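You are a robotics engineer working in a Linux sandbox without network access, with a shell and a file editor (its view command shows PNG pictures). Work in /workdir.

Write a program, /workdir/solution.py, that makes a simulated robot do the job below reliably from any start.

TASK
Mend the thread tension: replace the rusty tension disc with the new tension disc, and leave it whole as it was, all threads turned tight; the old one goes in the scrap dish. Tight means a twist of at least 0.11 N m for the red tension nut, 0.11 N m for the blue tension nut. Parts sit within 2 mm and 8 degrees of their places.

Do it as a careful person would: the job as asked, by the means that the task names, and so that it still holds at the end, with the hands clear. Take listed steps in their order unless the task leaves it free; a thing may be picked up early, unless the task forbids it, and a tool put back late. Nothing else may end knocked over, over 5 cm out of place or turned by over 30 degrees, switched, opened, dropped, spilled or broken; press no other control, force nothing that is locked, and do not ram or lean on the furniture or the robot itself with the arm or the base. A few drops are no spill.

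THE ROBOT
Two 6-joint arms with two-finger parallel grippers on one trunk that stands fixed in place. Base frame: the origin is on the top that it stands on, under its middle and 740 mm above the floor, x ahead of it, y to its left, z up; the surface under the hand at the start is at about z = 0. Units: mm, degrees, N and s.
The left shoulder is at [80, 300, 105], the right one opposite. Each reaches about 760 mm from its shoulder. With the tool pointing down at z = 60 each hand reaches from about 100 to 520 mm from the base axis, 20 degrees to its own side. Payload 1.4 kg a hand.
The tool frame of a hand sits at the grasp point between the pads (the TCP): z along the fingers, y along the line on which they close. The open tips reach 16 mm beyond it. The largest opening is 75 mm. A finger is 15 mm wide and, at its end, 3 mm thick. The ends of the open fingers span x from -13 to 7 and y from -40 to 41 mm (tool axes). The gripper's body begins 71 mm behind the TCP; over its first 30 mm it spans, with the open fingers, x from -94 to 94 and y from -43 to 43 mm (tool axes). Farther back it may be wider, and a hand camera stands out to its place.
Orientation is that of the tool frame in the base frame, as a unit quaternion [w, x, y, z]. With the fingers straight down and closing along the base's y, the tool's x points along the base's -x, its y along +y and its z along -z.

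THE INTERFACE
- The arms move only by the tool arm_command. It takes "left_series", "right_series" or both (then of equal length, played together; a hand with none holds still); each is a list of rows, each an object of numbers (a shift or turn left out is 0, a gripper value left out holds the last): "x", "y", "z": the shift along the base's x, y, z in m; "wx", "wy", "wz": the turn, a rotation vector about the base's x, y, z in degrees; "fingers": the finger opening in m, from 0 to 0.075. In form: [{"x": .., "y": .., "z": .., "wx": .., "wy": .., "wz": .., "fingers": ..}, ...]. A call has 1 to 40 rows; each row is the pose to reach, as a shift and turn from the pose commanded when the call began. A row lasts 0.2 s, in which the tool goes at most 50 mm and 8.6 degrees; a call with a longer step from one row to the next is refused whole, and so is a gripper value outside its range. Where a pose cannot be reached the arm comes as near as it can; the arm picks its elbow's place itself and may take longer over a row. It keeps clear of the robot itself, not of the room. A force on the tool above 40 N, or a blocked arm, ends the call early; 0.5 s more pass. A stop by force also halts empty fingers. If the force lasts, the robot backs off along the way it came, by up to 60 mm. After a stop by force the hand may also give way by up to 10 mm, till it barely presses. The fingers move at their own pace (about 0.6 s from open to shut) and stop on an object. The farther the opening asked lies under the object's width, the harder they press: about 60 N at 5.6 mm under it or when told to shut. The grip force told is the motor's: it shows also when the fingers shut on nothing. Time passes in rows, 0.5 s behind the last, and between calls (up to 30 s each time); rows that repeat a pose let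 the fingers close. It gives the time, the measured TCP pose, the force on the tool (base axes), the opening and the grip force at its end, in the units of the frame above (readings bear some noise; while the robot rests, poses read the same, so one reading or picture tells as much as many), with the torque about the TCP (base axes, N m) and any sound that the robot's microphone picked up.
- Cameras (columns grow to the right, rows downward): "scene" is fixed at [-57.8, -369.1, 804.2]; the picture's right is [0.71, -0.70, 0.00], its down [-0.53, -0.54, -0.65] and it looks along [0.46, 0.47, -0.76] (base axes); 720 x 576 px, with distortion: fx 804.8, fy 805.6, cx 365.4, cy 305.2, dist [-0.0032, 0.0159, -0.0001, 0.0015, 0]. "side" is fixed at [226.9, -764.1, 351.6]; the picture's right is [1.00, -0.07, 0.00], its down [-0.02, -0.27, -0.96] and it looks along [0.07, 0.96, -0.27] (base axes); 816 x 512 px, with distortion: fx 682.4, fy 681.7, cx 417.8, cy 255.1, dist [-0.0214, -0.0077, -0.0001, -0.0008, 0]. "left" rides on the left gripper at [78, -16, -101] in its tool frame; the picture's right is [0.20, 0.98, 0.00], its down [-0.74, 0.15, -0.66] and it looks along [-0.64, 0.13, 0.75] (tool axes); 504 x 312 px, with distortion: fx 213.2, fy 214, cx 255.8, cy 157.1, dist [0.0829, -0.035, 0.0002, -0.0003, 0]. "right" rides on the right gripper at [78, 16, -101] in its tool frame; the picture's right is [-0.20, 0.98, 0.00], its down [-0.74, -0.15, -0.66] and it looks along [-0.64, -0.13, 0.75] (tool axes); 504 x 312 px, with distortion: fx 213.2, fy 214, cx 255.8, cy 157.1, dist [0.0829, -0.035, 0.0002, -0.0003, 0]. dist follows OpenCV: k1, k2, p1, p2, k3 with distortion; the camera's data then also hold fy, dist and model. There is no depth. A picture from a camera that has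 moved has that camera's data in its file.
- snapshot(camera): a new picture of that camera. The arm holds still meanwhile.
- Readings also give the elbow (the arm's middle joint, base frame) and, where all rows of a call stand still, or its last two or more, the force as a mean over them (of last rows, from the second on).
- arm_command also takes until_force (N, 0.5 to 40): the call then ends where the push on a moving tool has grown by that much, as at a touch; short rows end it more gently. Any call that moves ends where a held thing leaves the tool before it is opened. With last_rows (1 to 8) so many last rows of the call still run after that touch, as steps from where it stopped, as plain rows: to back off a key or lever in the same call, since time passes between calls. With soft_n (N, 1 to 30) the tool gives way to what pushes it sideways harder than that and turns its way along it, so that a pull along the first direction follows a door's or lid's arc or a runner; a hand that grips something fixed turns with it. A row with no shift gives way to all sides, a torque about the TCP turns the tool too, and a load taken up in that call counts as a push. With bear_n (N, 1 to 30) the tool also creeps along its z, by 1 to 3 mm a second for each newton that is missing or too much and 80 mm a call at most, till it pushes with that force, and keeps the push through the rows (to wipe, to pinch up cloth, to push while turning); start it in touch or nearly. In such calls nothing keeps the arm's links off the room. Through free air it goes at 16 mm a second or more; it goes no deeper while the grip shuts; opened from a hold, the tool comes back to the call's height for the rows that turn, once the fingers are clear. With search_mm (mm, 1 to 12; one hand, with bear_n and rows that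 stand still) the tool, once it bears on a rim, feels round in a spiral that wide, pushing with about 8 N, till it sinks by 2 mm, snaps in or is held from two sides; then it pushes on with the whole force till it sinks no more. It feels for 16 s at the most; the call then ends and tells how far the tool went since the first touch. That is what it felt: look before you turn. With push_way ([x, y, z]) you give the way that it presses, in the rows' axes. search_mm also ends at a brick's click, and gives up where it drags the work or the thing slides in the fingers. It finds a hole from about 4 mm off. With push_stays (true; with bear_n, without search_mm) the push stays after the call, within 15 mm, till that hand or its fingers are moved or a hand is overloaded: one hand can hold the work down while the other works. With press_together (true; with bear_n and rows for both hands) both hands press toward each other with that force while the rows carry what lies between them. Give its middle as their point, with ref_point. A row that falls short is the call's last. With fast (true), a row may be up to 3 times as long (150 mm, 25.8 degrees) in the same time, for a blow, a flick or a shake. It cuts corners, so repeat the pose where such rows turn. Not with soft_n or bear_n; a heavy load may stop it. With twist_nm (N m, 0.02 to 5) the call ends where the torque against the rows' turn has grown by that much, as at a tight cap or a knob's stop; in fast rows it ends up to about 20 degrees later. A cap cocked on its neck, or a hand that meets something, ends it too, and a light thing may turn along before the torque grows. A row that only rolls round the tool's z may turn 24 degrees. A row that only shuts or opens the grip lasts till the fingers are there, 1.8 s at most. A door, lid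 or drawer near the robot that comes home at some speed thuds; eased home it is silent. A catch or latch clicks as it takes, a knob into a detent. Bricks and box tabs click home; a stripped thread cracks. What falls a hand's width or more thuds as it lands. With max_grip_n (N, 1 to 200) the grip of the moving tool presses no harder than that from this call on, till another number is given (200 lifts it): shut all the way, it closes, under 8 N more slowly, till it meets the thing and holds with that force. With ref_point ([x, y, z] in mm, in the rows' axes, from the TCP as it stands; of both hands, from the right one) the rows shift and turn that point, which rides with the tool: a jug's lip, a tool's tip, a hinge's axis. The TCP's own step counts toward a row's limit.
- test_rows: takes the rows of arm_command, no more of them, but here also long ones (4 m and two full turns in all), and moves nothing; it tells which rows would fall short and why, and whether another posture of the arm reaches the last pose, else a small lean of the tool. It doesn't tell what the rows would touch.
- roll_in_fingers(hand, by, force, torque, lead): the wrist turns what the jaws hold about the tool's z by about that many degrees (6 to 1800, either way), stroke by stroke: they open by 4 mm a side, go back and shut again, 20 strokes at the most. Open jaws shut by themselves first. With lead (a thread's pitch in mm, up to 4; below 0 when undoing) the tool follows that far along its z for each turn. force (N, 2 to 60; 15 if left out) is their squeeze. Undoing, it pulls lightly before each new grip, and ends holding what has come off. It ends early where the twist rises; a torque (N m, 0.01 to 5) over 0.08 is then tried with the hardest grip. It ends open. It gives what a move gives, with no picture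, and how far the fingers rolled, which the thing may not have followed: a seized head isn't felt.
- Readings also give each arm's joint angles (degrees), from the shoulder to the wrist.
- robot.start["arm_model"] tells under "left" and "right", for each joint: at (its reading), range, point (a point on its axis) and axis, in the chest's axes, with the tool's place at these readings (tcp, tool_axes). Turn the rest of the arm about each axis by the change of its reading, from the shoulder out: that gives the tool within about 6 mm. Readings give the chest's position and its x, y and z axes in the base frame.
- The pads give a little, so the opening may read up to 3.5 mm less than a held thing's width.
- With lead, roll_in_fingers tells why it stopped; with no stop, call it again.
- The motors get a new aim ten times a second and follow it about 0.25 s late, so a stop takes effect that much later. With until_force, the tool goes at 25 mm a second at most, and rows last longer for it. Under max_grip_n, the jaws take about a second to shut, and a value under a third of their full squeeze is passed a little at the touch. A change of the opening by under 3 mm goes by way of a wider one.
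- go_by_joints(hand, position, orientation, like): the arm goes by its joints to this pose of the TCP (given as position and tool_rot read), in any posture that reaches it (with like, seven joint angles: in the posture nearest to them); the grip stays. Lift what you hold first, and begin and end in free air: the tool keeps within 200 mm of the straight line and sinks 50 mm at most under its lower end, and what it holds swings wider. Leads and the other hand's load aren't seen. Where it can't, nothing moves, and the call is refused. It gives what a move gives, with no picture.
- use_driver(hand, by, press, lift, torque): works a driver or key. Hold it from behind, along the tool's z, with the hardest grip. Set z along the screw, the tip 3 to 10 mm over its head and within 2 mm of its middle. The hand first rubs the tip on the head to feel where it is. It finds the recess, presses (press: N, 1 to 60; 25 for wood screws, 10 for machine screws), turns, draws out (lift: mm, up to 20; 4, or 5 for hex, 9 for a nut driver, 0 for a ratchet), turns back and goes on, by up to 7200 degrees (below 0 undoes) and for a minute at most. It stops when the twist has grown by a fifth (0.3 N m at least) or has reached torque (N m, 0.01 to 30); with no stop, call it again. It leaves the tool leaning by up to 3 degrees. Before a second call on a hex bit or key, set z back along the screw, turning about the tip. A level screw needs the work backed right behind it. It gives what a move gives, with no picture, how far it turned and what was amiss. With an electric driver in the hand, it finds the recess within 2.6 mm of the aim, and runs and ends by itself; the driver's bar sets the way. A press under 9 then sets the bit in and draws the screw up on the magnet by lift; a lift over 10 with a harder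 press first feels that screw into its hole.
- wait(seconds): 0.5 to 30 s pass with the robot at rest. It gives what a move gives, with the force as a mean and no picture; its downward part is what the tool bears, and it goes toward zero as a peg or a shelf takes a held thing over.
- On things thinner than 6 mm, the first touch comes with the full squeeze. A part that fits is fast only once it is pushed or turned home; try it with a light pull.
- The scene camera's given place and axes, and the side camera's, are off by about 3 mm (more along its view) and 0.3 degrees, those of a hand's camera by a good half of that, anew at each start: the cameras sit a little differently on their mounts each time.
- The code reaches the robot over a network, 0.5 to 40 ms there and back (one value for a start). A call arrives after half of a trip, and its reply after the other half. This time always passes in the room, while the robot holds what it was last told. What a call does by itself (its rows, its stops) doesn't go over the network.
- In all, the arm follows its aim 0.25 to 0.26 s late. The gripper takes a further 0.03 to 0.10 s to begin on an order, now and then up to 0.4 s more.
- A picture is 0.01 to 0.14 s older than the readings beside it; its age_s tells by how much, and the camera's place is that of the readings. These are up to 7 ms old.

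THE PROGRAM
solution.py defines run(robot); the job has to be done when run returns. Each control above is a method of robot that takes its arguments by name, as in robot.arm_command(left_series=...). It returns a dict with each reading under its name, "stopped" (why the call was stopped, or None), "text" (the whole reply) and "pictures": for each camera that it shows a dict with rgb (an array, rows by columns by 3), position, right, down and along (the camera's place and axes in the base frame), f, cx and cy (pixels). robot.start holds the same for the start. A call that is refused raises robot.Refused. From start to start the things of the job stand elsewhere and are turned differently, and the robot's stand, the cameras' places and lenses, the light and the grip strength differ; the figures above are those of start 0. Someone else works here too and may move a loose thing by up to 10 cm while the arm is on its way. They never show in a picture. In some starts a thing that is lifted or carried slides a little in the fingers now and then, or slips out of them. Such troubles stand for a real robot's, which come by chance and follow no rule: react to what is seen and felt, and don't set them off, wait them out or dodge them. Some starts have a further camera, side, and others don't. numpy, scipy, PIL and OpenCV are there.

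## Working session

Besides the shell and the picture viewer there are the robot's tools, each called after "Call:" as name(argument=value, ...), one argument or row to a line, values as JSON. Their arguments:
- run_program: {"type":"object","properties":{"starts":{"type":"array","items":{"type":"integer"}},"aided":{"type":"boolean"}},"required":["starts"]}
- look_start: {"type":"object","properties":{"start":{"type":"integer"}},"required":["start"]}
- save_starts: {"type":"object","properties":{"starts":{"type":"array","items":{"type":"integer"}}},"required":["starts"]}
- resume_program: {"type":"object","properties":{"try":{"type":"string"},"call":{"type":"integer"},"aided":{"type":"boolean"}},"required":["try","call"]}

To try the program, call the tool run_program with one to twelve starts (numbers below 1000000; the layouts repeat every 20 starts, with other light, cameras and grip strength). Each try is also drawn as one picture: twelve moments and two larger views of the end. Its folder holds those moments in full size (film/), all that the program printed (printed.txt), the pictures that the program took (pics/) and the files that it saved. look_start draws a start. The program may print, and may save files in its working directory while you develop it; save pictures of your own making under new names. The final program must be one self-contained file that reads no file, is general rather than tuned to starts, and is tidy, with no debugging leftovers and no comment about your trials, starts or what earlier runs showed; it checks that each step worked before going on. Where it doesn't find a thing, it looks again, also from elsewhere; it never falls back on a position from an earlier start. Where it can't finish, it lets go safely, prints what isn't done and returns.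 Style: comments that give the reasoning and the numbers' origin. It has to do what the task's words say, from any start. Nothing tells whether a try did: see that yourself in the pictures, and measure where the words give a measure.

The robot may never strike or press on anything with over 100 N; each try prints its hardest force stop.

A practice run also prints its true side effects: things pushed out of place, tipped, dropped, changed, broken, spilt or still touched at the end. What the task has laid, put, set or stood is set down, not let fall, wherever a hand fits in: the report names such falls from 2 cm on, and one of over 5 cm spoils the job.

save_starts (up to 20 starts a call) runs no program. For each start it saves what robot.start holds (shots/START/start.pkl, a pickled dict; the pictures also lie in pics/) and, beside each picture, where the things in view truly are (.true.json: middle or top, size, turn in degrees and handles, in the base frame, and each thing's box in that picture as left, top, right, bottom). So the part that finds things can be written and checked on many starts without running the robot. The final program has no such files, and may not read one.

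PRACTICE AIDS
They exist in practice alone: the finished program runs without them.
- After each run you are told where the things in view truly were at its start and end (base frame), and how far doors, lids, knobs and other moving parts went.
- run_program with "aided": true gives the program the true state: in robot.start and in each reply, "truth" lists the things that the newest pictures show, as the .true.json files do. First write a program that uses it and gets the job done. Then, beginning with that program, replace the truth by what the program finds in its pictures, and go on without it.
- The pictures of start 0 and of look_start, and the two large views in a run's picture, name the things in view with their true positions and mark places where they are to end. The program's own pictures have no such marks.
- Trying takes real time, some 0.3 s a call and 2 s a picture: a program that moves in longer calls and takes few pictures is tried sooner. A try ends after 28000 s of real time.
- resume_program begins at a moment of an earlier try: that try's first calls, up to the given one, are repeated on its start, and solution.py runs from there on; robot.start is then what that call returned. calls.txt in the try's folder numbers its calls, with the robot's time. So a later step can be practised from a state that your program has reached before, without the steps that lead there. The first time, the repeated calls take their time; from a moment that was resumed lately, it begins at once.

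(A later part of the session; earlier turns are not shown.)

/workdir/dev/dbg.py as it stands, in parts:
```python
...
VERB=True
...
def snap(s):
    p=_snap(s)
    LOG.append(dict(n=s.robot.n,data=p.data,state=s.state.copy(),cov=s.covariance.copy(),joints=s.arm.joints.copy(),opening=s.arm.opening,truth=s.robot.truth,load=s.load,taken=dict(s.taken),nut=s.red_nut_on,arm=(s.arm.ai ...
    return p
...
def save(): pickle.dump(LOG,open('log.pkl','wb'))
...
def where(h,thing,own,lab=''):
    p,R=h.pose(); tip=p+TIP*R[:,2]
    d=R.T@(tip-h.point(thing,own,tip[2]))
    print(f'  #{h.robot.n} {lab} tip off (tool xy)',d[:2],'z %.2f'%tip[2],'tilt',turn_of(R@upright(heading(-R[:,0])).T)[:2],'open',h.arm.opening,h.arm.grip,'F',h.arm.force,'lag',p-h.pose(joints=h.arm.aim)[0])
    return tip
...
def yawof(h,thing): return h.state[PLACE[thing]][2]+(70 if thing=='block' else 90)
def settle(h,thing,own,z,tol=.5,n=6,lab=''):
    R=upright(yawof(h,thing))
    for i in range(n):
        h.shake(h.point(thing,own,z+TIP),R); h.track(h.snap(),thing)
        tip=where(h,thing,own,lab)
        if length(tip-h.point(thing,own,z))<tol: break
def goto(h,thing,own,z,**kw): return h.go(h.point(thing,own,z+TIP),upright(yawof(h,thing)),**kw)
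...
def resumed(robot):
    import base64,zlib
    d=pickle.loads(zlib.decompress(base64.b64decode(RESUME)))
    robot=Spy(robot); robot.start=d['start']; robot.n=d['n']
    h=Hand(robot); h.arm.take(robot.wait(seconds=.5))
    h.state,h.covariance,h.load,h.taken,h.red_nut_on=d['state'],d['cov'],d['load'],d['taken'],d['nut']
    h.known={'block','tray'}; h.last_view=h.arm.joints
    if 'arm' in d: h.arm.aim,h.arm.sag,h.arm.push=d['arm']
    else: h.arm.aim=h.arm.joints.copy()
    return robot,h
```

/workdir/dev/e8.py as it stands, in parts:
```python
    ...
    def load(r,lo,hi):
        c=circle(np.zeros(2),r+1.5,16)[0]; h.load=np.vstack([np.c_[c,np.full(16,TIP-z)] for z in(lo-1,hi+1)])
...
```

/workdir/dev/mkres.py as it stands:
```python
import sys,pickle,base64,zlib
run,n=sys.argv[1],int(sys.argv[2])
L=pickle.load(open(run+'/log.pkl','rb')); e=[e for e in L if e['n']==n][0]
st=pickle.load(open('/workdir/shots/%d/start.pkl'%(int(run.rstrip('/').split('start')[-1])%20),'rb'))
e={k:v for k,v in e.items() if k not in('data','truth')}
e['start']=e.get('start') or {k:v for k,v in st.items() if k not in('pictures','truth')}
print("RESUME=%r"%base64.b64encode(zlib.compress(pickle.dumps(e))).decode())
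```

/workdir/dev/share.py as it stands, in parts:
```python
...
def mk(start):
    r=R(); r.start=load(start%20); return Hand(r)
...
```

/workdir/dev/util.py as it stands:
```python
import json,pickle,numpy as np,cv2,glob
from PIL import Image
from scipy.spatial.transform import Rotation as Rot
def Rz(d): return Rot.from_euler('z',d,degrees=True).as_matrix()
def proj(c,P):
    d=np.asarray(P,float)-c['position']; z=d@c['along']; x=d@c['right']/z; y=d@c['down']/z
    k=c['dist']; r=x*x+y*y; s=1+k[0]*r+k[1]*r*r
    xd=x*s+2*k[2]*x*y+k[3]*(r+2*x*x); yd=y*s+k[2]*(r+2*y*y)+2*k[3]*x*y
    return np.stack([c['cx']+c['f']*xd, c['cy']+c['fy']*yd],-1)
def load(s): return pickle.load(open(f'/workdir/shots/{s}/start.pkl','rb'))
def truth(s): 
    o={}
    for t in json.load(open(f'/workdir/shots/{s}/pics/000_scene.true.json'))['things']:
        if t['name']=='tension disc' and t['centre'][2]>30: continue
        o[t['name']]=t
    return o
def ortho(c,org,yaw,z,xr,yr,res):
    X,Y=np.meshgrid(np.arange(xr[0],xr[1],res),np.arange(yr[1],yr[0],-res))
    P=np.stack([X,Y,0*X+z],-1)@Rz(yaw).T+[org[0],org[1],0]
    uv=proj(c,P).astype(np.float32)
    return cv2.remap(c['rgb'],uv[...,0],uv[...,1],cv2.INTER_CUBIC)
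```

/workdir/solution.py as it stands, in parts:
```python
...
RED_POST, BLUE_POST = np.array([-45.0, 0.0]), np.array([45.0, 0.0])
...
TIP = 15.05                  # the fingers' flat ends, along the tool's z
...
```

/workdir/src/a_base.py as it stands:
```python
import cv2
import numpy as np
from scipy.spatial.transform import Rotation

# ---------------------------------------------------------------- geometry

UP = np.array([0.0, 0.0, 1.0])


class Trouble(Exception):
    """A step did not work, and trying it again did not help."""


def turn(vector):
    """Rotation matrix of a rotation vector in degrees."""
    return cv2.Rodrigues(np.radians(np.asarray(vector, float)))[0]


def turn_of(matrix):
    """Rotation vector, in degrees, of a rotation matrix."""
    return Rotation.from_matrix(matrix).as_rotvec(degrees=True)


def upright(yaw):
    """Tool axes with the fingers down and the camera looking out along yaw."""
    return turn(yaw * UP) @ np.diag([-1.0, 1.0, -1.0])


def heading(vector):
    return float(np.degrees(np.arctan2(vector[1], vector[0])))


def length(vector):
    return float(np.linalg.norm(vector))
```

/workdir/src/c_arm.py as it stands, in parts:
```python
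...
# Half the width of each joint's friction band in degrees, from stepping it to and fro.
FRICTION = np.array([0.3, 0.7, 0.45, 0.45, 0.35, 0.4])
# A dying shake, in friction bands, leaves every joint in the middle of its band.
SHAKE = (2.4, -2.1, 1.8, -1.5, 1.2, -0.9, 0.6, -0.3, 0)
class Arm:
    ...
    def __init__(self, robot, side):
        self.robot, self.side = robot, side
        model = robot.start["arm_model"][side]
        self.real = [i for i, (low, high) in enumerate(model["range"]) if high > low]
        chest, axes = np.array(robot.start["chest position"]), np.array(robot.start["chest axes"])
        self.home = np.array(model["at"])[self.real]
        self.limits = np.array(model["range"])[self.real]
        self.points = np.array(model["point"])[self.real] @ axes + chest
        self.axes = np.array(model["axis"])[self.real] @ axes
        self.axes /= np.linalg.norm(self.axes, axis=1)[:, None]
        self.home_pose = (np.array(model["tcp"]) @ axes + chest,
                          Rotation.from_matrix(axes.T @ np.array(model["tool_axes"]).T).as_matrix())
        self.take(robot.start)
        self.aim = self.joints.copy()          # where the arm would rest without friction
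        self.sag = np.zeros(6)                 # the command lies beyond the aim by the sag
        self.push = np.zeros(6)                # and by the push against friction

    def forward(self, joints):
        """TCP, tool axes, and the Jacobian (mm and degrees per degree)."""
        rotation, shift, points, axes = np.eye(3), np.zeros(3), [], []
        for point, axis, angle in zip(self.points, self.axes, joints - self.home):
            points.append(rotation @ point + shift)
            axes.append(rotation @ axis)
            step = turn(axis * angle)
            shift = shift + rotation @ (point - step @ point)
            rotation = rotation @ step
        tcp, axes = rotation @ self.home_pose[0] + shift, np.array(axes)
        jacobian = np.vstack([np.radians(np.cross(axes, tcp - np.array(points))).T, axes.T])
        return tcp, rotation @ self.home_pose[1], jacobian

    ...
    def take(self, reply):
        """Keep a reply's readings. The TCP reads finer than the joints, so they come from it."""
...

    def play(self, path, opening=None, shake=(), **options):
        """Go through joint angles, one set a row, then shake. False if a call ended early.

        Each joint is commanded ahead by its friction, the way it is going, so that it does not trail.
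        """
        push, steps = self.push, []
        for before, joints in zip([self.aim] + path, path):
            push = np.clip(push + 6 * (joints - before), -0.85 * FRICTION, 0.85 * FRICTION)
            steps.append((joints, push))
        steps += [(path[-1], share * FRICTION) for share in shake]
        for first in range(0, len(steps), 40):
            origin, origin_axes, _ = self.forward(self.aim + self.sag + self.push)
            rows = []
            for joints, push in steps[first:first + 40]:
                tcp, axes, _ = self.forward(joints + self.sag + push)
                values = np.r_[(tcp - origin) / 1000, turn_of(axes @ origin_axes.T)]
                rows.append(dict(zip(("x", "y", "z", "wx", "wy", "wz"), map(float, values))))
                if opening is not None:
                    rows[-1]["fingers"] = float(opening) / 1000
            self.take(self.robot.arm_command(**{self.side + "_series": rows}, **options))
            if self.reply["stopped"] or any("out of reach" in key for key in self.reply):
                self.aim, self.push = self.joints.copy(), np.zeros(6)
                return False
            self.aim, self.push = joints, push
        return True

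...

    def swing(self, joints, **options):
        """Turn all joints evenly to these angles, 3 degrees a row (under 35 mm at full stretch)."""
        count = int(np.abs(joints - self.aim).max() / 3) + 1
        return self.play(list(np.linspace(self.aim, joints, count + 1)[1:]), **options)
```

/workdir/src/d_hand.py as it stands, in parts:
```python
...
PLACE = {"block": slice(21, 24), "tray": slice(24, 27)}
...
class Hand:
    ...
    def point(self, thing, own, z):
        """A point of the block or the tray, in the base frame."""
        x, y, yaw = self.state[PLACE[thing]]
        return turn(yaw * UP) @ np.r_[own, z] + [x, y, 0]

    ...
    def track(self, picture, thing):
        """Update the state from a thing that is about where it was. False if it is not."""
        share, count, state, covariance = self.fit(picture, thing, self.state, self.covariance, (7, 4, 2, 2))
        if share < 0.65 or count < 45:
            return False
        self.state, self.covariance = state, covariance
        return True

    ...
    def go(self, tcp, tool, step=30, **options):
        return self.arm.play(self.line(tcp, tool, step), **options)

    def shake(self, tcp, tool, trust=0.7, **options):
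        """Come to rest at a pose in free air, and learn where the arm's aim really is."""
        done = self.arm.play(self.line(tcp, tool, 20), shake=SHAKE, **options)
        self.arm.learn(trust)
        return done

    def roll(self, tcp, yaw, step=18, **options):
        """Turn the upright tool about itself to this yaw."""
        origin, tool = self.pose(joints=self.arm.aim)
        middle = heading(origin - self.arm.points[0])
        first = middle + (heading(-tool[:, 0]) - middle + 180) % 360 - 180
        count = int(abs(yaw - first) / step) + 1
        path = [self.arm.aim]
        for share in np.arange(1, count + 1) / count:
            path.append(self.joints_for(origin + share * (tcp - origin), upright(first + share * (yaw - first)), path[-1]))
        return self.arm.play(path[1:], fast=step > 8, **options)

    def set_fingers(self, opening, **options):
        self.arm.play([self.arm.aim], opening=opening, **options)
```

View /tmp/v.png

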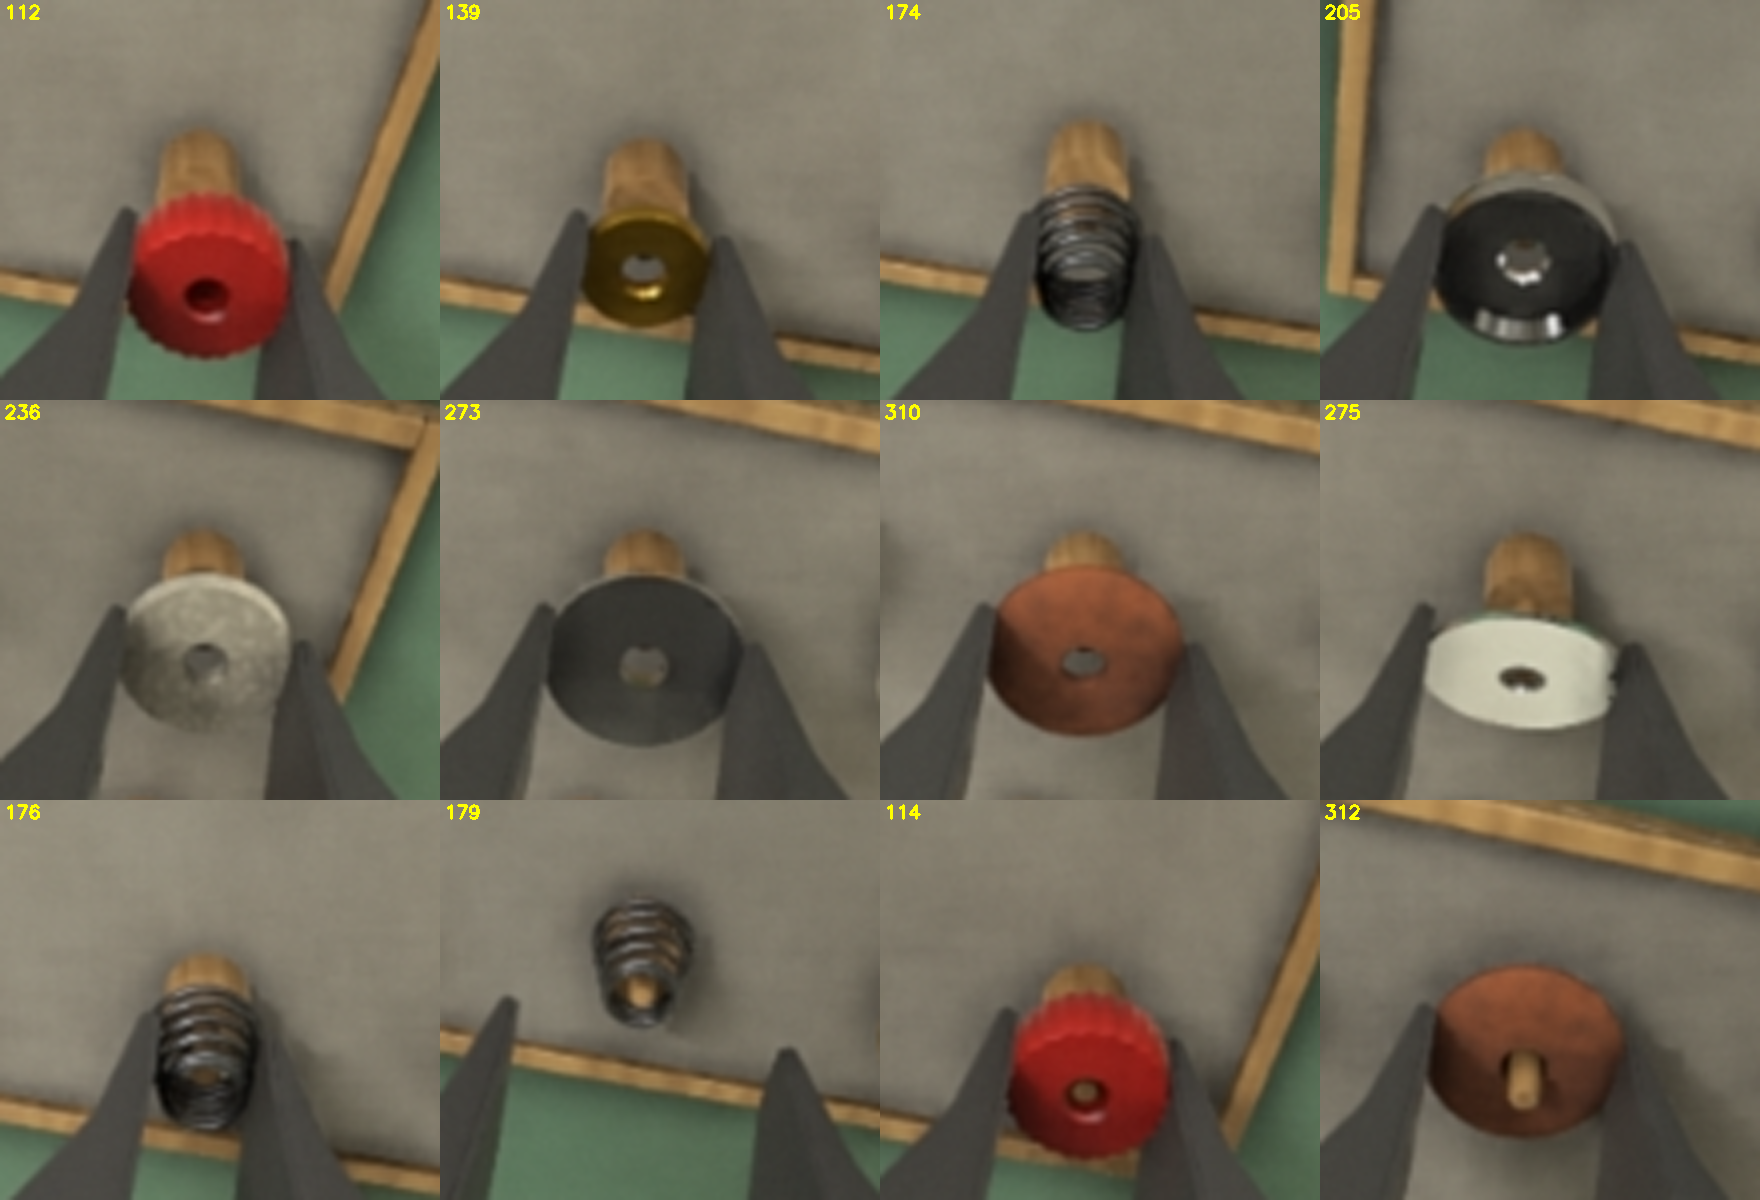

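```bash
cd /workdir && cat > dev/gp.py <<'EOF'
import sys; sys.path.insert(0,'/workdir/dev')
from share import *
np.set_printoptions(linewidth=200,suppress=True,precision=2)
L=pickle.load(open('runs/012_start13/log.pkl','rb')); h=mk(13)
txt=open('runs/012_start13/printed.txt').read()
import re
bad={int(m) for m in re.findall(r'#(\d+) (?:down|gripped)',txt)}
S=[(e['n'],e['joints'],sum(e['arm'])-e['joints'],e['arm'][2]/(.85*FRICTION)) for e in L if e['n'] not in bad]
N=np.array([s[0] for s in S]);Q=np.array([s[1] for s in S]);Y=np.array([s[2] for s in S]);D=np.array([s[3] for s in S])
for n,q,y,d in S[:60]: print(n,q,y,d)
def pred(i,l,ss,sb,nz):
    out=np.zeros(6)
    for j in range(6):
        k=lambda A,B:np.exp(-((A[:,None]-B[None])**2).sum(-1)/2/l**2)
        K=k(Q[:i+1],Q[:i+1]); s=D[:i+1,j]
        K=.5**2+ss**2*K+np.outer(s,s)*(.2**2+sb**2*K)
        out[j]=D[i,j]*FRICTION[j]+K[i,:i]@np.linalg.solve(K[:i,:i]+np.diag((nz+.06*abs(s[:i]))**2),Y[:i,j]-s[:i]*FRICTION[j])
    return out
for l,ss,sb,nz in((40,.5,.1,.08),(25,.5,.1,.08),(60,.7,.1,.08),(100,1,.1,.08),(15,.3,.1,.08),(60,.7,.0,.08)):
    E=np.array([Y[i]-pred(i,l,ss,sb,nz) for i in range(15,len(S))]); sh=np.abs(D[15:]).max(1)==0
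    C=np.array([h.arm.forward(q)[2][:3]@e for q,e in zip(Q[15:],E)])
    print(l,ss,sb,'shake',E[sh].std(0),C[sh].std(0),'mono',E[~sh].std(0),C[~sh].std(0))
EOF
python3 dev/gp.py; python3 -c "
import json
for t in json.load(open('/workdir/shots/13/pics/000_scene.true.json'))['things']: print(t)" | cut -c1-250
```

```text
99 [-18.45   5.13  96.89  82.04  87.1  -13.16] [-0.74  0.26 -0.34 -0.12 -0.34 -0.56] [-1.    1.   -1.    1.   -0.83 -1.  ]
102 [-18.87   7.91 114.07  61.86  87.53 -13.44] [-0.43 -0.36  0.3  -0.47 -0.16 -0.26] [0. 0. 0. 0. 0. 0.]
104 [-19.04   7.97 113.97  61.58  87.44 -13.61] [-0.62 -0.27  0.2  -0.45 -0.1  -0.12] [0. 0. 0. 0. 0. 0.]
106 [-19.12   7.77 114.04  61.55  87.52 -13.46] [-0.76 -0.09  0.13 -0.49 -0.12 -0.2 ] [0. 0. 0. 0. 0. 0.]
108 [-19.28   8.17 113.87  61.44  87.56 -13.5 ] [-0.72 -0.35  0.23 -0.41 -0.17 -0.18] [0. 0. 0. 0. 0. 0.]
110 [-19.4    7.93 114.22  61.44  87.59 -13.51] [-0.65 -0.23 -0.06 -0.35 -0.22 -0.18] [0. 0. 0. 0. 0. 0.]
112 [-19.5    8.06 113.72  61.64  87.43 -13.84] [-0.49 -0.32  0.24 -0.46 -0.11  0.15] [0. 0. 0. 0. 0. 0.]
117 [-19.24   7.05 111.17  65.51  87.51 -13.35] [-0.61 -0.94 -0.11 -0.37  0.1   0.07] [-0.02 -1.   -1.    1.    0.82  1.  ]
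120 [40.3  12.7  87.86 83.11 86.51 36.52] [ 0.18 -0.03  0.13 -0.2   0.25  0.56] [ 1.  1. -1.  1. -1.  1.]
123 [40.61 12.26 96.53 74.38 86.61 36.51] [-0.29 -0.61  0.53 -0.42  0.16  0.39] [0. 0. 0. 0. 0. 0.]
125 [40.72 12.14 96.68 74.2  86.98 37.2 ] [-0.29 -0.77  0.67 -0.4   0.11 -0.01] [0. 0. 0. 0. 0. 0.]
127 [40.68 12.01 96.76 74.45 86.85 36.7 ] [-0.23 -0.83  0.75 -0.65  0.3   0.38] [0. 0. 0. 0. 0. 0.]
131 [40.65 11.74 92.24 79.15 86.93 36.67] [-0.17 -1.48  0.3  -0.18  0.59  0.56] [ 0.1 -1.  -1.   1.   1.   0.4]
134 [-7.87  3.02 99.13 81.54 87.45 -2.1 ] [-0.65  0.09 -0.22 -0.25 -0.14 -0.25] [-1.    1.   -1.    1.    0.36 -1.  ]
137 [ -7.3    5.88 116.62  61.04  87.52  -1.64] [-0.66 -0.4   0.23 -0.43 -0.02 -0.14] [0. 0. 0. 0. 0. 0.]
139 [ -7.69   6.15 116.23  61.08  87.42  -1.92] [-0.67 -0.42  0.31 -0.5  -0.01 -0.05] [0. 0. 0. 0. 0. 0.]
144 [ -7.89   5.14 113.48  64.84  87.42  -1.89] [-0.8  -0.87 -0.34 -0.01 -0.09 -0.42] [-1.   -1.   -1.    1.   -0.21 -0.85]
147 [40.4  12.32 88.25 82.9  86.81 36.64] [ 0.   -0.09  0.19 -0.17  0.14  0.58] [ 1.  1. -1.  1. -1.  1.]
150 [40.48 12.22 98.78 71.91 86.83 36.5 ] [-0.32 -0.63  0.67 -0.47  0.22  0.33] [0. 0. 0. 0. 0. 0.]
152 [40.71 12.37 98.87 71.86 87.08 36.85] [-0.34 -0.91  0.78 -0.48  0.12  0.25] [0. 0. 0. 0. 0. 0.]
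154 [40.69 12.19 99.07 71.93 87.01 36.94] [-0.25 -0.94  0.69 -0.56  0.15  0.21] [0. 0. 0. 0. 0. 0.]
156 [40.85 11.76 99.3  71.55 87.02 36.89] [-0.29 -0.61  0.48 -0.26  0.14  0.27] [0. 0. 0. 0. 0. 0.]
158 [40.77 12.1  98.93 71.92 87.06 36.91] [-0.3  -0.77  0.73 -0.5   0.11  0.29] [0. 0. 0. 0. 0. 0.]
160 [40.71 12.02 99.09 71.83 87.06 36.97] [-0.27 -0.74  0.71 -0.53  0.13  0.27] [0. 0. 0. 0. 0. 0.]
164 [41.02 11.42 90.79 80.56 87.04 36.94] [-0.28 -1.    0.04  0.13  0.05 -0.17] [ 1.   -0.72 -1.    1.   -0.3  -1.  ]
167 [ 4.14  3.76 98.09 81.16 87.1   9.8 ] [-0.67  0.15 -0.01 -0.01 -0.28 -0.29] [-1.    1.   -1.    0.33 -1.   -1.  ]
170 [  4.18   6.25 114.31  62.81  87.27  10.06] [-0.45 -0.33  0.27 -0.31  0.01 -0.13] [0. 0. 0. 0. 0. 0.]
172 [  4.3    6.57 114.1   62.81  87.26  10.07] [-0.56 -0.42  0.26 -0.35 -0.03 -0.31] [0. 0. 0. 0. 0. 0.]
174 [  4.19   6.56 113.94  62.88  87.29   9.62] [-0.54 -0.34  0.23 -0.33 -0.05 -0.05] [0. 0. 0. 0. 0. 0.]
179 [  3.95   6.2  112.26  65.03  87.38  10.18] [-0.71 -1.05 -0.15 -0.02  0.19 -0.04] [-1.   -1.   -1.    1.    0.96  1.  ]
182 [40.44 12.37 88.28 82.82 86.98 36.34] [ 0.14 -0.13  0.13 -0.07  0.17  0.92] [ 1.    1.   -1.    1.   -0.25  1.  ]
185 [40.69 12.62 99.97 70.63 86.86 36.48] [-0.34 -0.64  0.62 -0.5   0.17  0.26] [0. 0. 0. 0. 0. 0.]
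187 [ 40.75  12.34 100.21  70.31  87.13  36.78] [-0.33 -0.62  0.71 -0.47  0.    0.25] [0. 0. 0. 0. 0. 0.]
189 [ 40.74  12.58 100.24  70.3   86.92  36.76] [-0.21 -0.91  0.87 -0.52  0.2   0.36] [0. 0. 0. 0. 0. 0.]
191 [ 40.8   12.35 100.38  70.27  87.14  37.06] [-0.28 -0.92  0.81 -0.52  0.06  0.27] [0. 0. 0. 0. 0. 0.]
195 [40.86 11.39 91.82 79.67 86.97 36.78] [-0.04 -1.3   0.08  0.09  0.02  0.05] [ 1.   -1.   -1.    1.   -0.61 -1.  ]
198 [15.17  7.53 93.84 81.48 86.9  21.06] [-0.62 -0.26  0.4  -0.11 -0.14 -0.46] [-1.    1.   -1.   -0.06 -0.99 -1.  ]
201 [ 15.17   9.61 111.27  62.04  87.12  21.17] [-0.3  -0.47  0.44 -0.24  0.14 -0.02] [0. 0. 0. 0. 0. 0.]
203 [ 15.11   9.91 111.19  62.02  86.95  20.77] [-0.35 -0.63  0.5  -0.38  0.27  0.07] [0. 0. 0. 0. 0. 0.]
205 [ 15.05   9.87 111.16  61.88  87.02  20.71] [-0.34 -0.59  0.47 -0.29  0.28  0.07] [0. 0. 0. 0. 0. 0.]
210 [ 15.27   9.14 108.67  65.41  87.27  20.93] [-0.55 -1.23  0.06 -0.08  0.18 -0.  ] [ 0.02 -1.   -1.    1.    0.4   0.29]
213 [40.95 12.   88.68 82.46 87.32 36.86] [-0.02 -0.09  0.04  0.15  0.43  0.47] [ 1.  1. -1.  1.  1.  1.]
216 [ 40.77  12.64 100.84  69.7   87.18  36.46] [-0.28 -0.82  0.83 -0.52  0.17  0.4 ] [0. 0. 0. 0. 0. 0.]
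218 [ 40.81  12.63 100.92  69.62  87.17  36.83] [-0.28 -0.94  0.95 -0.71  0.09  0.34] [0. 0. 0. 0. 0. 0.]
222 [40.93 11.46 91.68 79.71 86.96 37.19] [ 0.01 -1.27  0.25 -0.07 -0.01  0.43] [ 1.   -1.   -1.    1.   -0.87  1.  ]
225 [-23.31  -9.92 111.72  81.89  87.34 -17.43] [-0.92  0.44 -0.49 -0.6   0.01 -0.64] [-1.    1.   -1.   -1.    0.62 -1.  ]
228 [-22.96  -7.81 129.4   61.51  87.59 -17.29] [-0.79 -0.12  0.08 -0.35 -0.06 -0.18] [0. 0. 0. 0. 0. 0.]
230 [-23.19  -7.03 128.64  61.74  87.57 -17.4 ] [-0.9  -0.27  0.16 -0.3  -0.16 -0.45] [0. 0. 0. 0. 0. 0.]
232 [-23.56  -7.05 128.62  61.88  87.38 -17.78] [-0.83 -0.11  0.06 -0.35 -0.04 -0.39] [0. 0. 0. 0. 0. 0.]
234 [-23.71  -6.73 128.54  61.83  87.58 -18.05] [-0.72 -0.3  -0.01 -0.26 -0.17 -0.16] [0. 0. 0. 0. 0. 0.]
236 [-23.56  -7.07 128.51  61.85  87.44 -17.56] [-0.79 -0.09  0.   -0.22 -0.03 -0.54] [0. 0. 0. 0. 0. 0.]
241 [-23.38  -7.95 125.85  65.52  87.49 -18.17] [-0.55 -0.54 -0.41 -0.02  0.06 -0.42] [ 1.   -1.   -1.    1.    0.43 -1.  ]
244 [40.64 12.05 88.41 82.83 86.95 36.43] [-0.2   0.36 -0.39  0.27  0.05  0.44] [ 1.  1. -1.  1. -1.  1.]
247 [ 40.43  13.16 101.05  69.02  86.88  36.1 ] [-0.23 -0.82  0.82 -0.55  0.24  0.27] [0. 0. 0. 0. 0. 0.]
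249 [ 40.56  12.79 101.41  68.7   86.82  36.69] [-0.19 -0.86  1.   -0.59  0.3   0.29] [0. 0. 0. 0. 0. 0.]
251 [ 40.82  12.55 101.84  68.77  87.17  36.85] [-0.32 -0.78  0.82 -0.7   0.08  0.24] [0. 0. 0. 0. 0. 0.]
253 [ 40.89  12.62 101.64  68.67  87.06  36.91] [-0.26 -0.82  0.95 -0.68  0.12  0.26] [0. 0. 0. 0. 0. 0.]
255 [ 40.87  12.65 101.7   68.68  86.99  36.78] [-0.24 -0.87  0.98 -0.71  0.2   0.4 ] [0. 0. 0. 0. 0. 0.]
257 [ 40.9   12.49 101.96  68.54  87.3   37.05] [-0.33 -0.77  0.77 -0.58 -0.03  0.2 ] [0. 0. 0. 0. 0. 0.]
261 [40.73 11.4  91.71 79.85 86.9  36.87] [-0.36 -1.1   0.12 -0.13 -0.06 -0.08] [-0.67 -0.89 -1.    1.   -1.   -1.  ]
40 0.5 0.1 shake [0.08 0.12 0.1  0.09 0.08 0.12] [0.36 0.32 0.36] mono [0.13 0.18 0.2  0.18 0.08 0.17] [0.93 0.53 0.5 ]
25 0.5 0.1 shake [0.08 0.13 0.1  0.09 0.08 0.12] [0.41 0.35 0.36] mono [0.15 0.18 0.19 0.19 0.09 0.18] [0.94 0.53 0.51]
60 0.7 0.1 shake [0.08 0.12 0.1  0.1  0.08 0.12] [0.36 0.32 0.36] mono [0.13 0.18 0.2  0.17 0.09 0.16] [0.94 0.54 0.49]
100 1 0.1 shake [0.08 0.12 0.1  0.1  0.09 0.12] [0.41 0.32 0.36] mono [0.12 0.18 0.2  0.16 0.1  0.16] [0.92 0.53 0.46]
15 0.3 0.1 shake [0.1  0.13 0.1  0.09 0.08 0.13] [0.37 0.38 0.36] mono [0.15 0.21 0.21 0.17 0.08 0.19] [0.95 0.55 0.51]
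60 0.7 0.0 shake [0.07 0.12 0.1  0.09 0.08 0.12] [0.35 0.32 0.36] mono [0.13 0.18 0.2  0.17 0.09 0.17] [0.93 0.52 0.49]
{'name': 'tension block', 'centre': [262.0, 38.0, 52.0], 'size': [200.0, 100.0, 104.0], 'yaw': -74.0, 'tilt': 0, 'foot_top_z': [0.0, 104.0], 'box': [283, 344, 377, 422]}
{'name': 'felt pad', 'centre': [249.0, 82.0, 54.0], 'size': [29.0, 28.0, 4.0], 'yaw': -74.0, 'tilt': 0, 'foot_top_z': [52.0, 56.0], 'box': [319, 362, 336, 365]}
{'name': 'tension disc', 'centre': [231.0, 201.0, 22.0], 'size': [33.0, 31.0, 4.0], 'yaw': -85.0, 'tilt': 180, 'foot_top_z': [20.0, 24.0], 'box': [276, 349, 295, 358]}
{'name': 'tension disc', 'centre': [249.0, 82.0, 61.0], 'size': [33.0, 31.0, 4.0], 'yaw': -74.0, 'tilt': 0, 'foot_top_z': [59.0, 63.0], 'box': [317, 353, 338, 361]}
{'name': 'felt pad', 'centre': [249.0, 82.0, 65.0], 'size': [29.0, 28.0, 4.0], 'yaw': -74.0, 'tilt': 0, 'foot_top_z': [63.0, 67.0], 'box': [318, 354, 336, 359]}
{'name': 'spring cup', 'centre': [249.0, 82.0, 70.0], 'size': [30.0, 29.0, 7.0], 'yaw': -74.0, 'tilt': 0, 'foot_top_z': [67.0, 74.0], 'box': [318, 345, 336, 357]}
{'name': 'cone spring', 'centre': [249.0, 82.0, 79.0], 'size': [21.0, 20.0, 18.0], 'yaw': -74.0, 'tilt': 0, 'foot_top_z': [70.0, 88.0], 'box': [321, 343, 334, 352]}
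{'name': 'stop washer', 'centre': [249.0, 82.0, 90.0], 'size': [22.0, 21.0, 4.0], 'yaw': -74.0, 'tilt': 0, 'foot_top_z': [88.0, 92.0], 'box': [320, 338, 334, 344]}
{'name': 'felt pad', 'centre': [274.0, -5.0, 54.0], 'size': [29.0, 28.0, 4.0], 'yaw': -74.0, 'tilt': 0, 'foot_top_z': [52.0, 56.0], 'box': [360, 380, 377, 383]}
{'name': 'tension disc', 'centre': [274.0, -5.0, 58.0], 'size': [33.0, 31.0, 4.0], 'yaw': -74.0, 'tilt': 180, 'foot_top_z': [56.0, 60.0], 'box': [359, 374, 380, 381]}
{'name': 'tension disc', 'centre': [274.0, -5.0, 61.0], 'size': [33.0, 31.0, 4.0], 'yaw': -74.0, 'tilt': 0, 'foot_top_z': [60.0, 63.0], 'box': [358, 370, 380, 379]}
{'name': 'felt pad', 'centre': [274.0, -5.0, 65.0], 'size': [29.0, 28.0, 4.0], 'yaw': -74.0, 'tilt': 0, 'foot_top_z': [63.0, 67.0], 'box': [359, 372, 378, 377]}
{'name': 'spring cup', 'centre': [274.0, -5.0, 71.0], 'size': [30.0, 29.0, 7.0], 'yaw': -74.0, 'tilt': 0, 'foot_top_z': [67.0, 74.0], 'box': [359, 362, 379, 374]}
{'name': 'cone spring', 'centre': [274.0, -5.0, 79.0], 'size': [21.0, 20.0, 18.0], 'yaw': -74.0, 'tilt': 0, 'foot_top_z': [70.0, 88.0], 'box': [362, 360, 376, 370]}
{'name': 'stop washer', 'centre': [274.0, -5.0, 90.0], 'size': [22.0, 21.0, 4.0], 'yaw': -74.0, 'tilt': 0, 'foot_top_z': [88.0, 92.0], 'box': [362, 355, 377, 361]}
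{'name': 'red tension nut', 'centre': [249.0, 82.0, 100.0], 'size': [25.0, 25.0, 15.0], 'yaw': -74.0, 'tilt': 0, 'foot_top_z': [92.0, 107.0], 'box': [319, 327, 335, 340]}
```

```bash
cd /workdir && python3 - <<'EOF'
s=open('src/c_arm.py').read()
a=s.index("        self.aim = self.joints.copy()          #"); b=s.index("    def forward(self")
s=s[:a]+'''        self.aim = self.joints.copy()          # where the arm is meant to be
        self.command = self.joints.copy()      # what it is told, to get it there
        self.way = np.zeros(6)                 # which way each joint went last, -1 to 1
        self.stops = []                        # (joints, way, command - joints) in free air

'''+s[b:]
a=s.index("    def play(self"); b=s.index("    def swing(self")
s=s[:a]+'''    def leads(self, postures, ways):
        """How far the command must lie beyond each posture: the sag, and the friction the way each
        joint goes. Both change smoothly with posture, so they are regressed on the stops so far."""
        leads = ways * FRICTION
        if self.stops:
            at, went, lead = map(np.array, zip(*self.stops[-150:]))
            near = np.exp(-cdist(np.vstack([at, postures]), at, "sqeuclidean") / (2 * 50 ** 2))
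            for joint in range(6):
                # Spreads in degrees: sag 0.5 + 0.6 by posture, friction 0.2 + 0.1, a stop's own 0.1 to 0.16.
                both = np.outer(np.r_[went[:, joint], ways[:, joint]], went[:, joint])
                kernel = 0.5 ** 2 + 0.6 ** 2 * near + both * (0.2 ** 2 + 0.1 ** 2 * near)
                scatter = np.diag((0.1 + 0.06 * np.abs(went[:, joint])) ** 2)
                leads[:, joint] += kernel[len(at):] @ np.linalg.solve(
                    kernel[:len(at)] + scatter, lead[:, joint] - went[:, joint] * FRICTION[joint])
        return leads

    def play(self, path, opening=None, shake=(), free=True, **options):
        """Go through joint angles, one set a row, then shake. False if a call ended early.

        With free, the move ends in free air, so that where it ends tells about sag and friction.
        """
        ways = [self.way]
        for before, joints in zip([self.aim] + path, path):
            ways.append(np.clip(ways[-1] + 8 * (joints - before), -1, 1))
        postures = np.array(path + path[-1:] * len(shake))
        ways = np.array(ways[1:] + [np.zeros(6)] * len(shake))
        commands = postures + self.leads(postures, ways)
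        commands[len(path):] += np.outer(shake, FRICTION)
        for first in range(0, len(commands), 40):
            origin, origin_axes, _ = self.forward(self.command)
            rows = []
            for command in commands[first:first + 40]:
                tcp, axes, _ = self.forward(command)
                values = np.r_[(tcp - origin) / 1000, turn_of(axes @ origin_axes.T)]
                rows.append(dict(zip(("x", "y", "z", "wx", "wy", "wz"), map(float, values))))
                if opening is not None:
                    rows[-1]["fingers"] = float(opening) / 1000
            self.take(self.robot.arm_command(**{self.side + "_series": rows}, **options))
            if self.reply["stopped"] or any("out of reach" in key for key in self.reply):
                self.lose_count()
                return False
            self.command = command
        self.aim, self.way = postures[-1], ways[-1]
        if free:
            self.stops.append((self.joints, self.way, self.command - self.joints))
        return True

    def lose_count(self):
        """The robot has changed the command by itself, so what was learnt about it is void."""
        self.aim, self.command = self.joints.copy(), self.joints.copy()
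        self.way, self.stops = np.zeros(6), []

'''+s[b:]
s=s.replace("FRICTION = np.array([0.3, 0.7, 0.45, 0.45, 0.35, 0.4])","FRICTION = np.array([0.3, 0.7, 0.5, 0.45, 0.3, 0.4])")
open('src/c_arm.py','w').write(s)
s=open('src/a_base.py').read()
s=s.replace("from scipy.spatial.transform","from scipy.spatial.distance import cdist\nfrom scipy.spatial.transform")
open('src/a_base.py','w').write(s)
s=open('src/d_hand.py').read()
a=s.index("    def shake(self"); b=s.index("    def roll(self")
s=s[:a]+s[b:]
s=s.replace("self.arm.play([self.arm.aim], opening=opening, **options)","self.arm.play([self.arm.aim], opening=opening, free=False, **options)")
open('src/d_hand.py','w').write(s)
s=open('dev/dbg.py').read()
s=s.replace("arm=(s.arm.aim.copy(),s.arm.sag.copy(),s.arm.push.copy())","arm2=(s.arm.aim.copy(),s.arm.command.copy(),s.arm.way.copy(),list(s.arm.stops))")
s=s.replace("""    if 'arm' in d: h.arm.aim,h.arm.sag,h.arm.push=d['arm']
    else: h.arm.aim=h.arm.joints.copy()""","""    if 'arm2' in d: h.arm.aim,h.arm.command,h.arm.way,h.arm.stops=d['arm2']
    else: h.arm.lose_count()""")
s=s.replace("h.shake(h.point(thing,own,z+TIP),R); h.track","h.go(h.point(thing,own,z+TIP),R,shake=SHAKE); h.track")
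open('dev/dbg.py','w').write(s)
EOF
cat > dev/e9.py <<'EOF'
def run(robot):
    global VERB
    robot,h=resumed(robot); a=h.arm; VERB=False
    h.set_fingers(0,max_grip_n=200)
    R=upright(yawof(h,'block')); under=-.4
    B=turn(-h.state[PLACE['block']][2]*UP)
    def disc():
        for t in robot.truth:
            if t['name']=='tension disc' and t['centre'][2]>90: print('       T',t['centre'],t['foot_top_z'],'tilt',t['tilt'])
    for dx,dy in((0,0),(1,0),(-1,0),(1.7,0),(-1.7,0),(0,1.7),(2.7,0),(-2.7,0)):
        print('=== offset',dx,dy)
        own=RED_POST+(B@R@[dx-.2,dy,0])[:2]
        goto(h,'block',own,112-under,step=3)
        settle(h,'block',own,107.5-under,.6,3)
        goto(h,'block',own,100-under,step=1.5,free=False); z=where(h,'block',RED_POST,'descent')[2]+under
        if z>102.3:
            h.snap(); disc()
            goto(h,'block',own,100.5-under,shake=SHAKE,free=False); z=where(h,'block',RED_POST,'shake')[2]+under
        if z>102.3:
            h.snap(); disc()
            r=robot.arm_command(left_series=[{}]*2,bear_n=3,search_mm=4); a.take(r); a.lose_count(); print(r['text'].split('\n')[-1],r['clock']); where(h,'block',RED_POST,'search')
        h.track(h.snap(),'block'); disc()
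    save()
EOF
python3 dev/mkres.py runs/012_start13 261 > /tmp/res.py; cat src/[a-d]_*.py dev/dbg.py /tmp/res.py dev/e9.py > solution.py; sed -n '260,262p' runs/012_start13/calls.txt
```

```text
260 356.7 s arm_command
261 356.7 s snapshot
262 357.8 s arm_command
```

Call:
resume_program(
  try="012_start13",
  call=261,
  aided=true,
)

```text
start 13: the program ran to its end; ended at 520 s after 90 calls; force stops 0; side effects: tension red disc b is still touched; picture: runs/013_start13/film.png
truly, at the start (base frame, mm): tension block middle [262.0, 38.0, 52.0], turned -74.0 degrees; felt pad middle [249.0, 82.0, 54.0], turned -74.0 degrees; tension disc middle [231.0, 201.0, 22.0], turned -85.0 degrees; tension disc middle [249.0, 82.0, 61.0], turned -74.0 degrees; felt pad middle [249.0, 82.0, 65.0], turned -74.0 degrees; spring cup middle [249.0, 82.0, 70.0], turned -74.0 degrees; cone spring middle [249.0, 82.0, 79.0], turned -74.0 degrees; stop washer middle [249.0, 82.0, 90.0], turned -74.0 degrees; felt pad middle [274.0, -5.0, 54.0], turned -74.0 degrees; tension disc middle [274.0, -5.0, 58.0], turned -74.0 degrees; tension disc middle [274.0, -5.0, 61.0], turned -74.0 degrees; felt pad middle [274.0, -5.0, 65.0], turned -74.0 degrees; spring cup middle [274.0, -5.0, 71.0], turned -74.0 degrees; cone spring middle [274.0, -5.0, 79.0], turned -74.0 degrees; stop washer middle [274.0, -5.0, 90.0], turned -74.0 degrees; red tension nut middle [249.0, 82.0, 100.0], turned -74.0 degrees
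truly, at the end (base frame, mm): tension block middle [261.0, 38.0, 52.0], turned -74.0 degrees; felt pad middle [249.0, 81.0, 54.0], turned -75.0 degrees; tension disc middle [231.0, 201.0, 22.0], turned -85.0 degrees; tension disc middle [252.0, 82.0, 106.0], turned -76.0 degrees; felt pad middle [215.0, 380.0, 22.0], turned -66.0 degrees; spring cup middle [301.0, 207.0, 24.0], turned -66.0 degrees; cone spring middle [295.0, 267.0, 21.0], turned -70.0 degrees; stop washer middle [290.0, 327.0, 22.0], turned -66.0 degrees; felt pad middle [274.0, -5.0, 54.0], turned -74.0 degrees; tension disc middle [274.0, -5.0, 58.0], turned -74.0 degrees; tension disc middle [274.0, -5.0, 61.0], turned -74.0 degrees; felt pad middle [274.0, -5.0, 65.0], turned -74.0 degrees; spring cup middle [274.0, -5.0, 71.0], turned -74.0 degrees; cone spring middle [274.0, -5.0, 79.0], turned -74.0 degrees; stop washer middle [274.0, -5.0, 90.0], turned -74.0 degrees; red tension nut middle [283.0, 387.0, 28.0], turned -67.0 degrees
01.0] tilt 1
=== offset 2.7 0
  #328  tip off (tool xy) [0.98 1.77] z 104.91 tilt [0.82 0.33] open 30.2 55.0 F [ 2.2 -0.2  0. ] lag [-1.    1.15 -2.67]
  #330  tip off (tool xy) [1.07 1.04] z 105.96 tilt [0.49 0.18] open 30.2 54.8 F [-0.6  0.   0.2] lag [-1.2   0.93 -2.14]
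  #332  tip off (tool xy) [ 0.3 -0. ] z 106.47 tilt [0.34 0.14] open 30.2 55.2 F [0.6 0.3 0.3] lag [ 0.08  0.15 -1.43]
  #333 descent tip off (tool xy) [2.66 0.57] z 104.16 tilt [ 0.1  -0.06] open 30.2 55.2 F [ 2.7 -0.7  8.2] lag [-0.08  0.53  3.76]
       T [246.0, 82.0, 106.0] [104.0, 108.0] tilt 0
  #335 shake tip off (tool xy) [ 2.56 -0.41] z 104.10 tilt [-0.26 -0.15] open 30.2 54.8 F [ 1.5 -1.1  4. ] lag [-0.14 -0.35  3.2 ]
       T [247.0, 81.0, 106.0] [104.0, 108.0] tilt 0
   >> 337 arm_command {'bear_n': 3, 'search_mm': 4} | clock: 486.8 ; left_wrist_force: [0.4, 0.0, 1.1] ; left_mean force: [0.87, -0.8, 3.98] ; left_ft_torque: [0.01, -0.04, 0.01] ; left_opening: 30.2 ; left_finger_force: 54.4 ; the left tool went since the first touch: [1.9, 0.8, -44.3] ; stopped in row 2 (left hand): it sank and bears again, or is held from two sides; the commanded pose is now the measured one
stopped in row 2 (left hand): it sank and bears again, or is held from two sides; the commanded pose is now the measured one 486.8
  #337 search tip off (tool xy) [ 0.89 -0.2 ] z 60.10 tilt [-1.28 -0.39] open 30.2 54.4 F [0.4 0.  1.1] lag [0. 0. 0.]
=== offset -2.7 0
  #341  tip off (tool xy) [-0.96 -0.05] z 107.76 tilt [ 0.33 -0.31] open 30.2 54.8 F [ 2.7 -0.4  0.5] lag [ 0.67 -0.18 -0.32]
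  #343  tip off (tool xy) [ 0.55 -0.29] z 108.22 tilt [ 0.08 -0.04] open 30.2 54.9 F [1.2 0.4 0.9] lag [-0.52 -0.02  0.44]
  #345  tip off (tool xy) [ 0.22 -0.1 ] z 108.28 tilt [-0.01 -0.06] open 30.2 54.6 F [ 0.2 -0.2  0.5] lag [-0.15  0.03  0.32]
  #346 descent tip off (tool xy) [-3.24  0.21] z 103.86 tilt [-0.25 -0.26] open 30.2 54.7 F [ 2.1 -2.8  6.4] lag [0.3  0.19 3.46]
       T [252.0, 81.0, 106.0] [104.0, 108.0] tilt 1
  #348 shake tip off (tool xy) [-3.09 -0.65] z 104.36 tilt [-0.5  -0.24] open 30.2 54.5 F [ 1.3 -0.8  2.4] lag [ 0.04 -0.58  3.46]
       T [252.0, 81.0, 106.0] [104.0, 108.0] tilt 1
   >> 350 ['the left tool went since the first touch: [-0.8, 1.1, 0.0]']
chest axes: [[1.0, 0.0, 0.0], [0.0, 1.0, 0.0], [0.0, 0.0, 1.0]] 520.4
  #350 search tip off (tool xy) [-1.34 -0.84] z 103.90 tilt [ 0.4  -0.91] open 30.2 55.2 F [-1.   4.5  4.5] lag [0. 0. 0.]
       T [252.0, 82.0, 106.0] [104.0, 108.0] tilt 1
```

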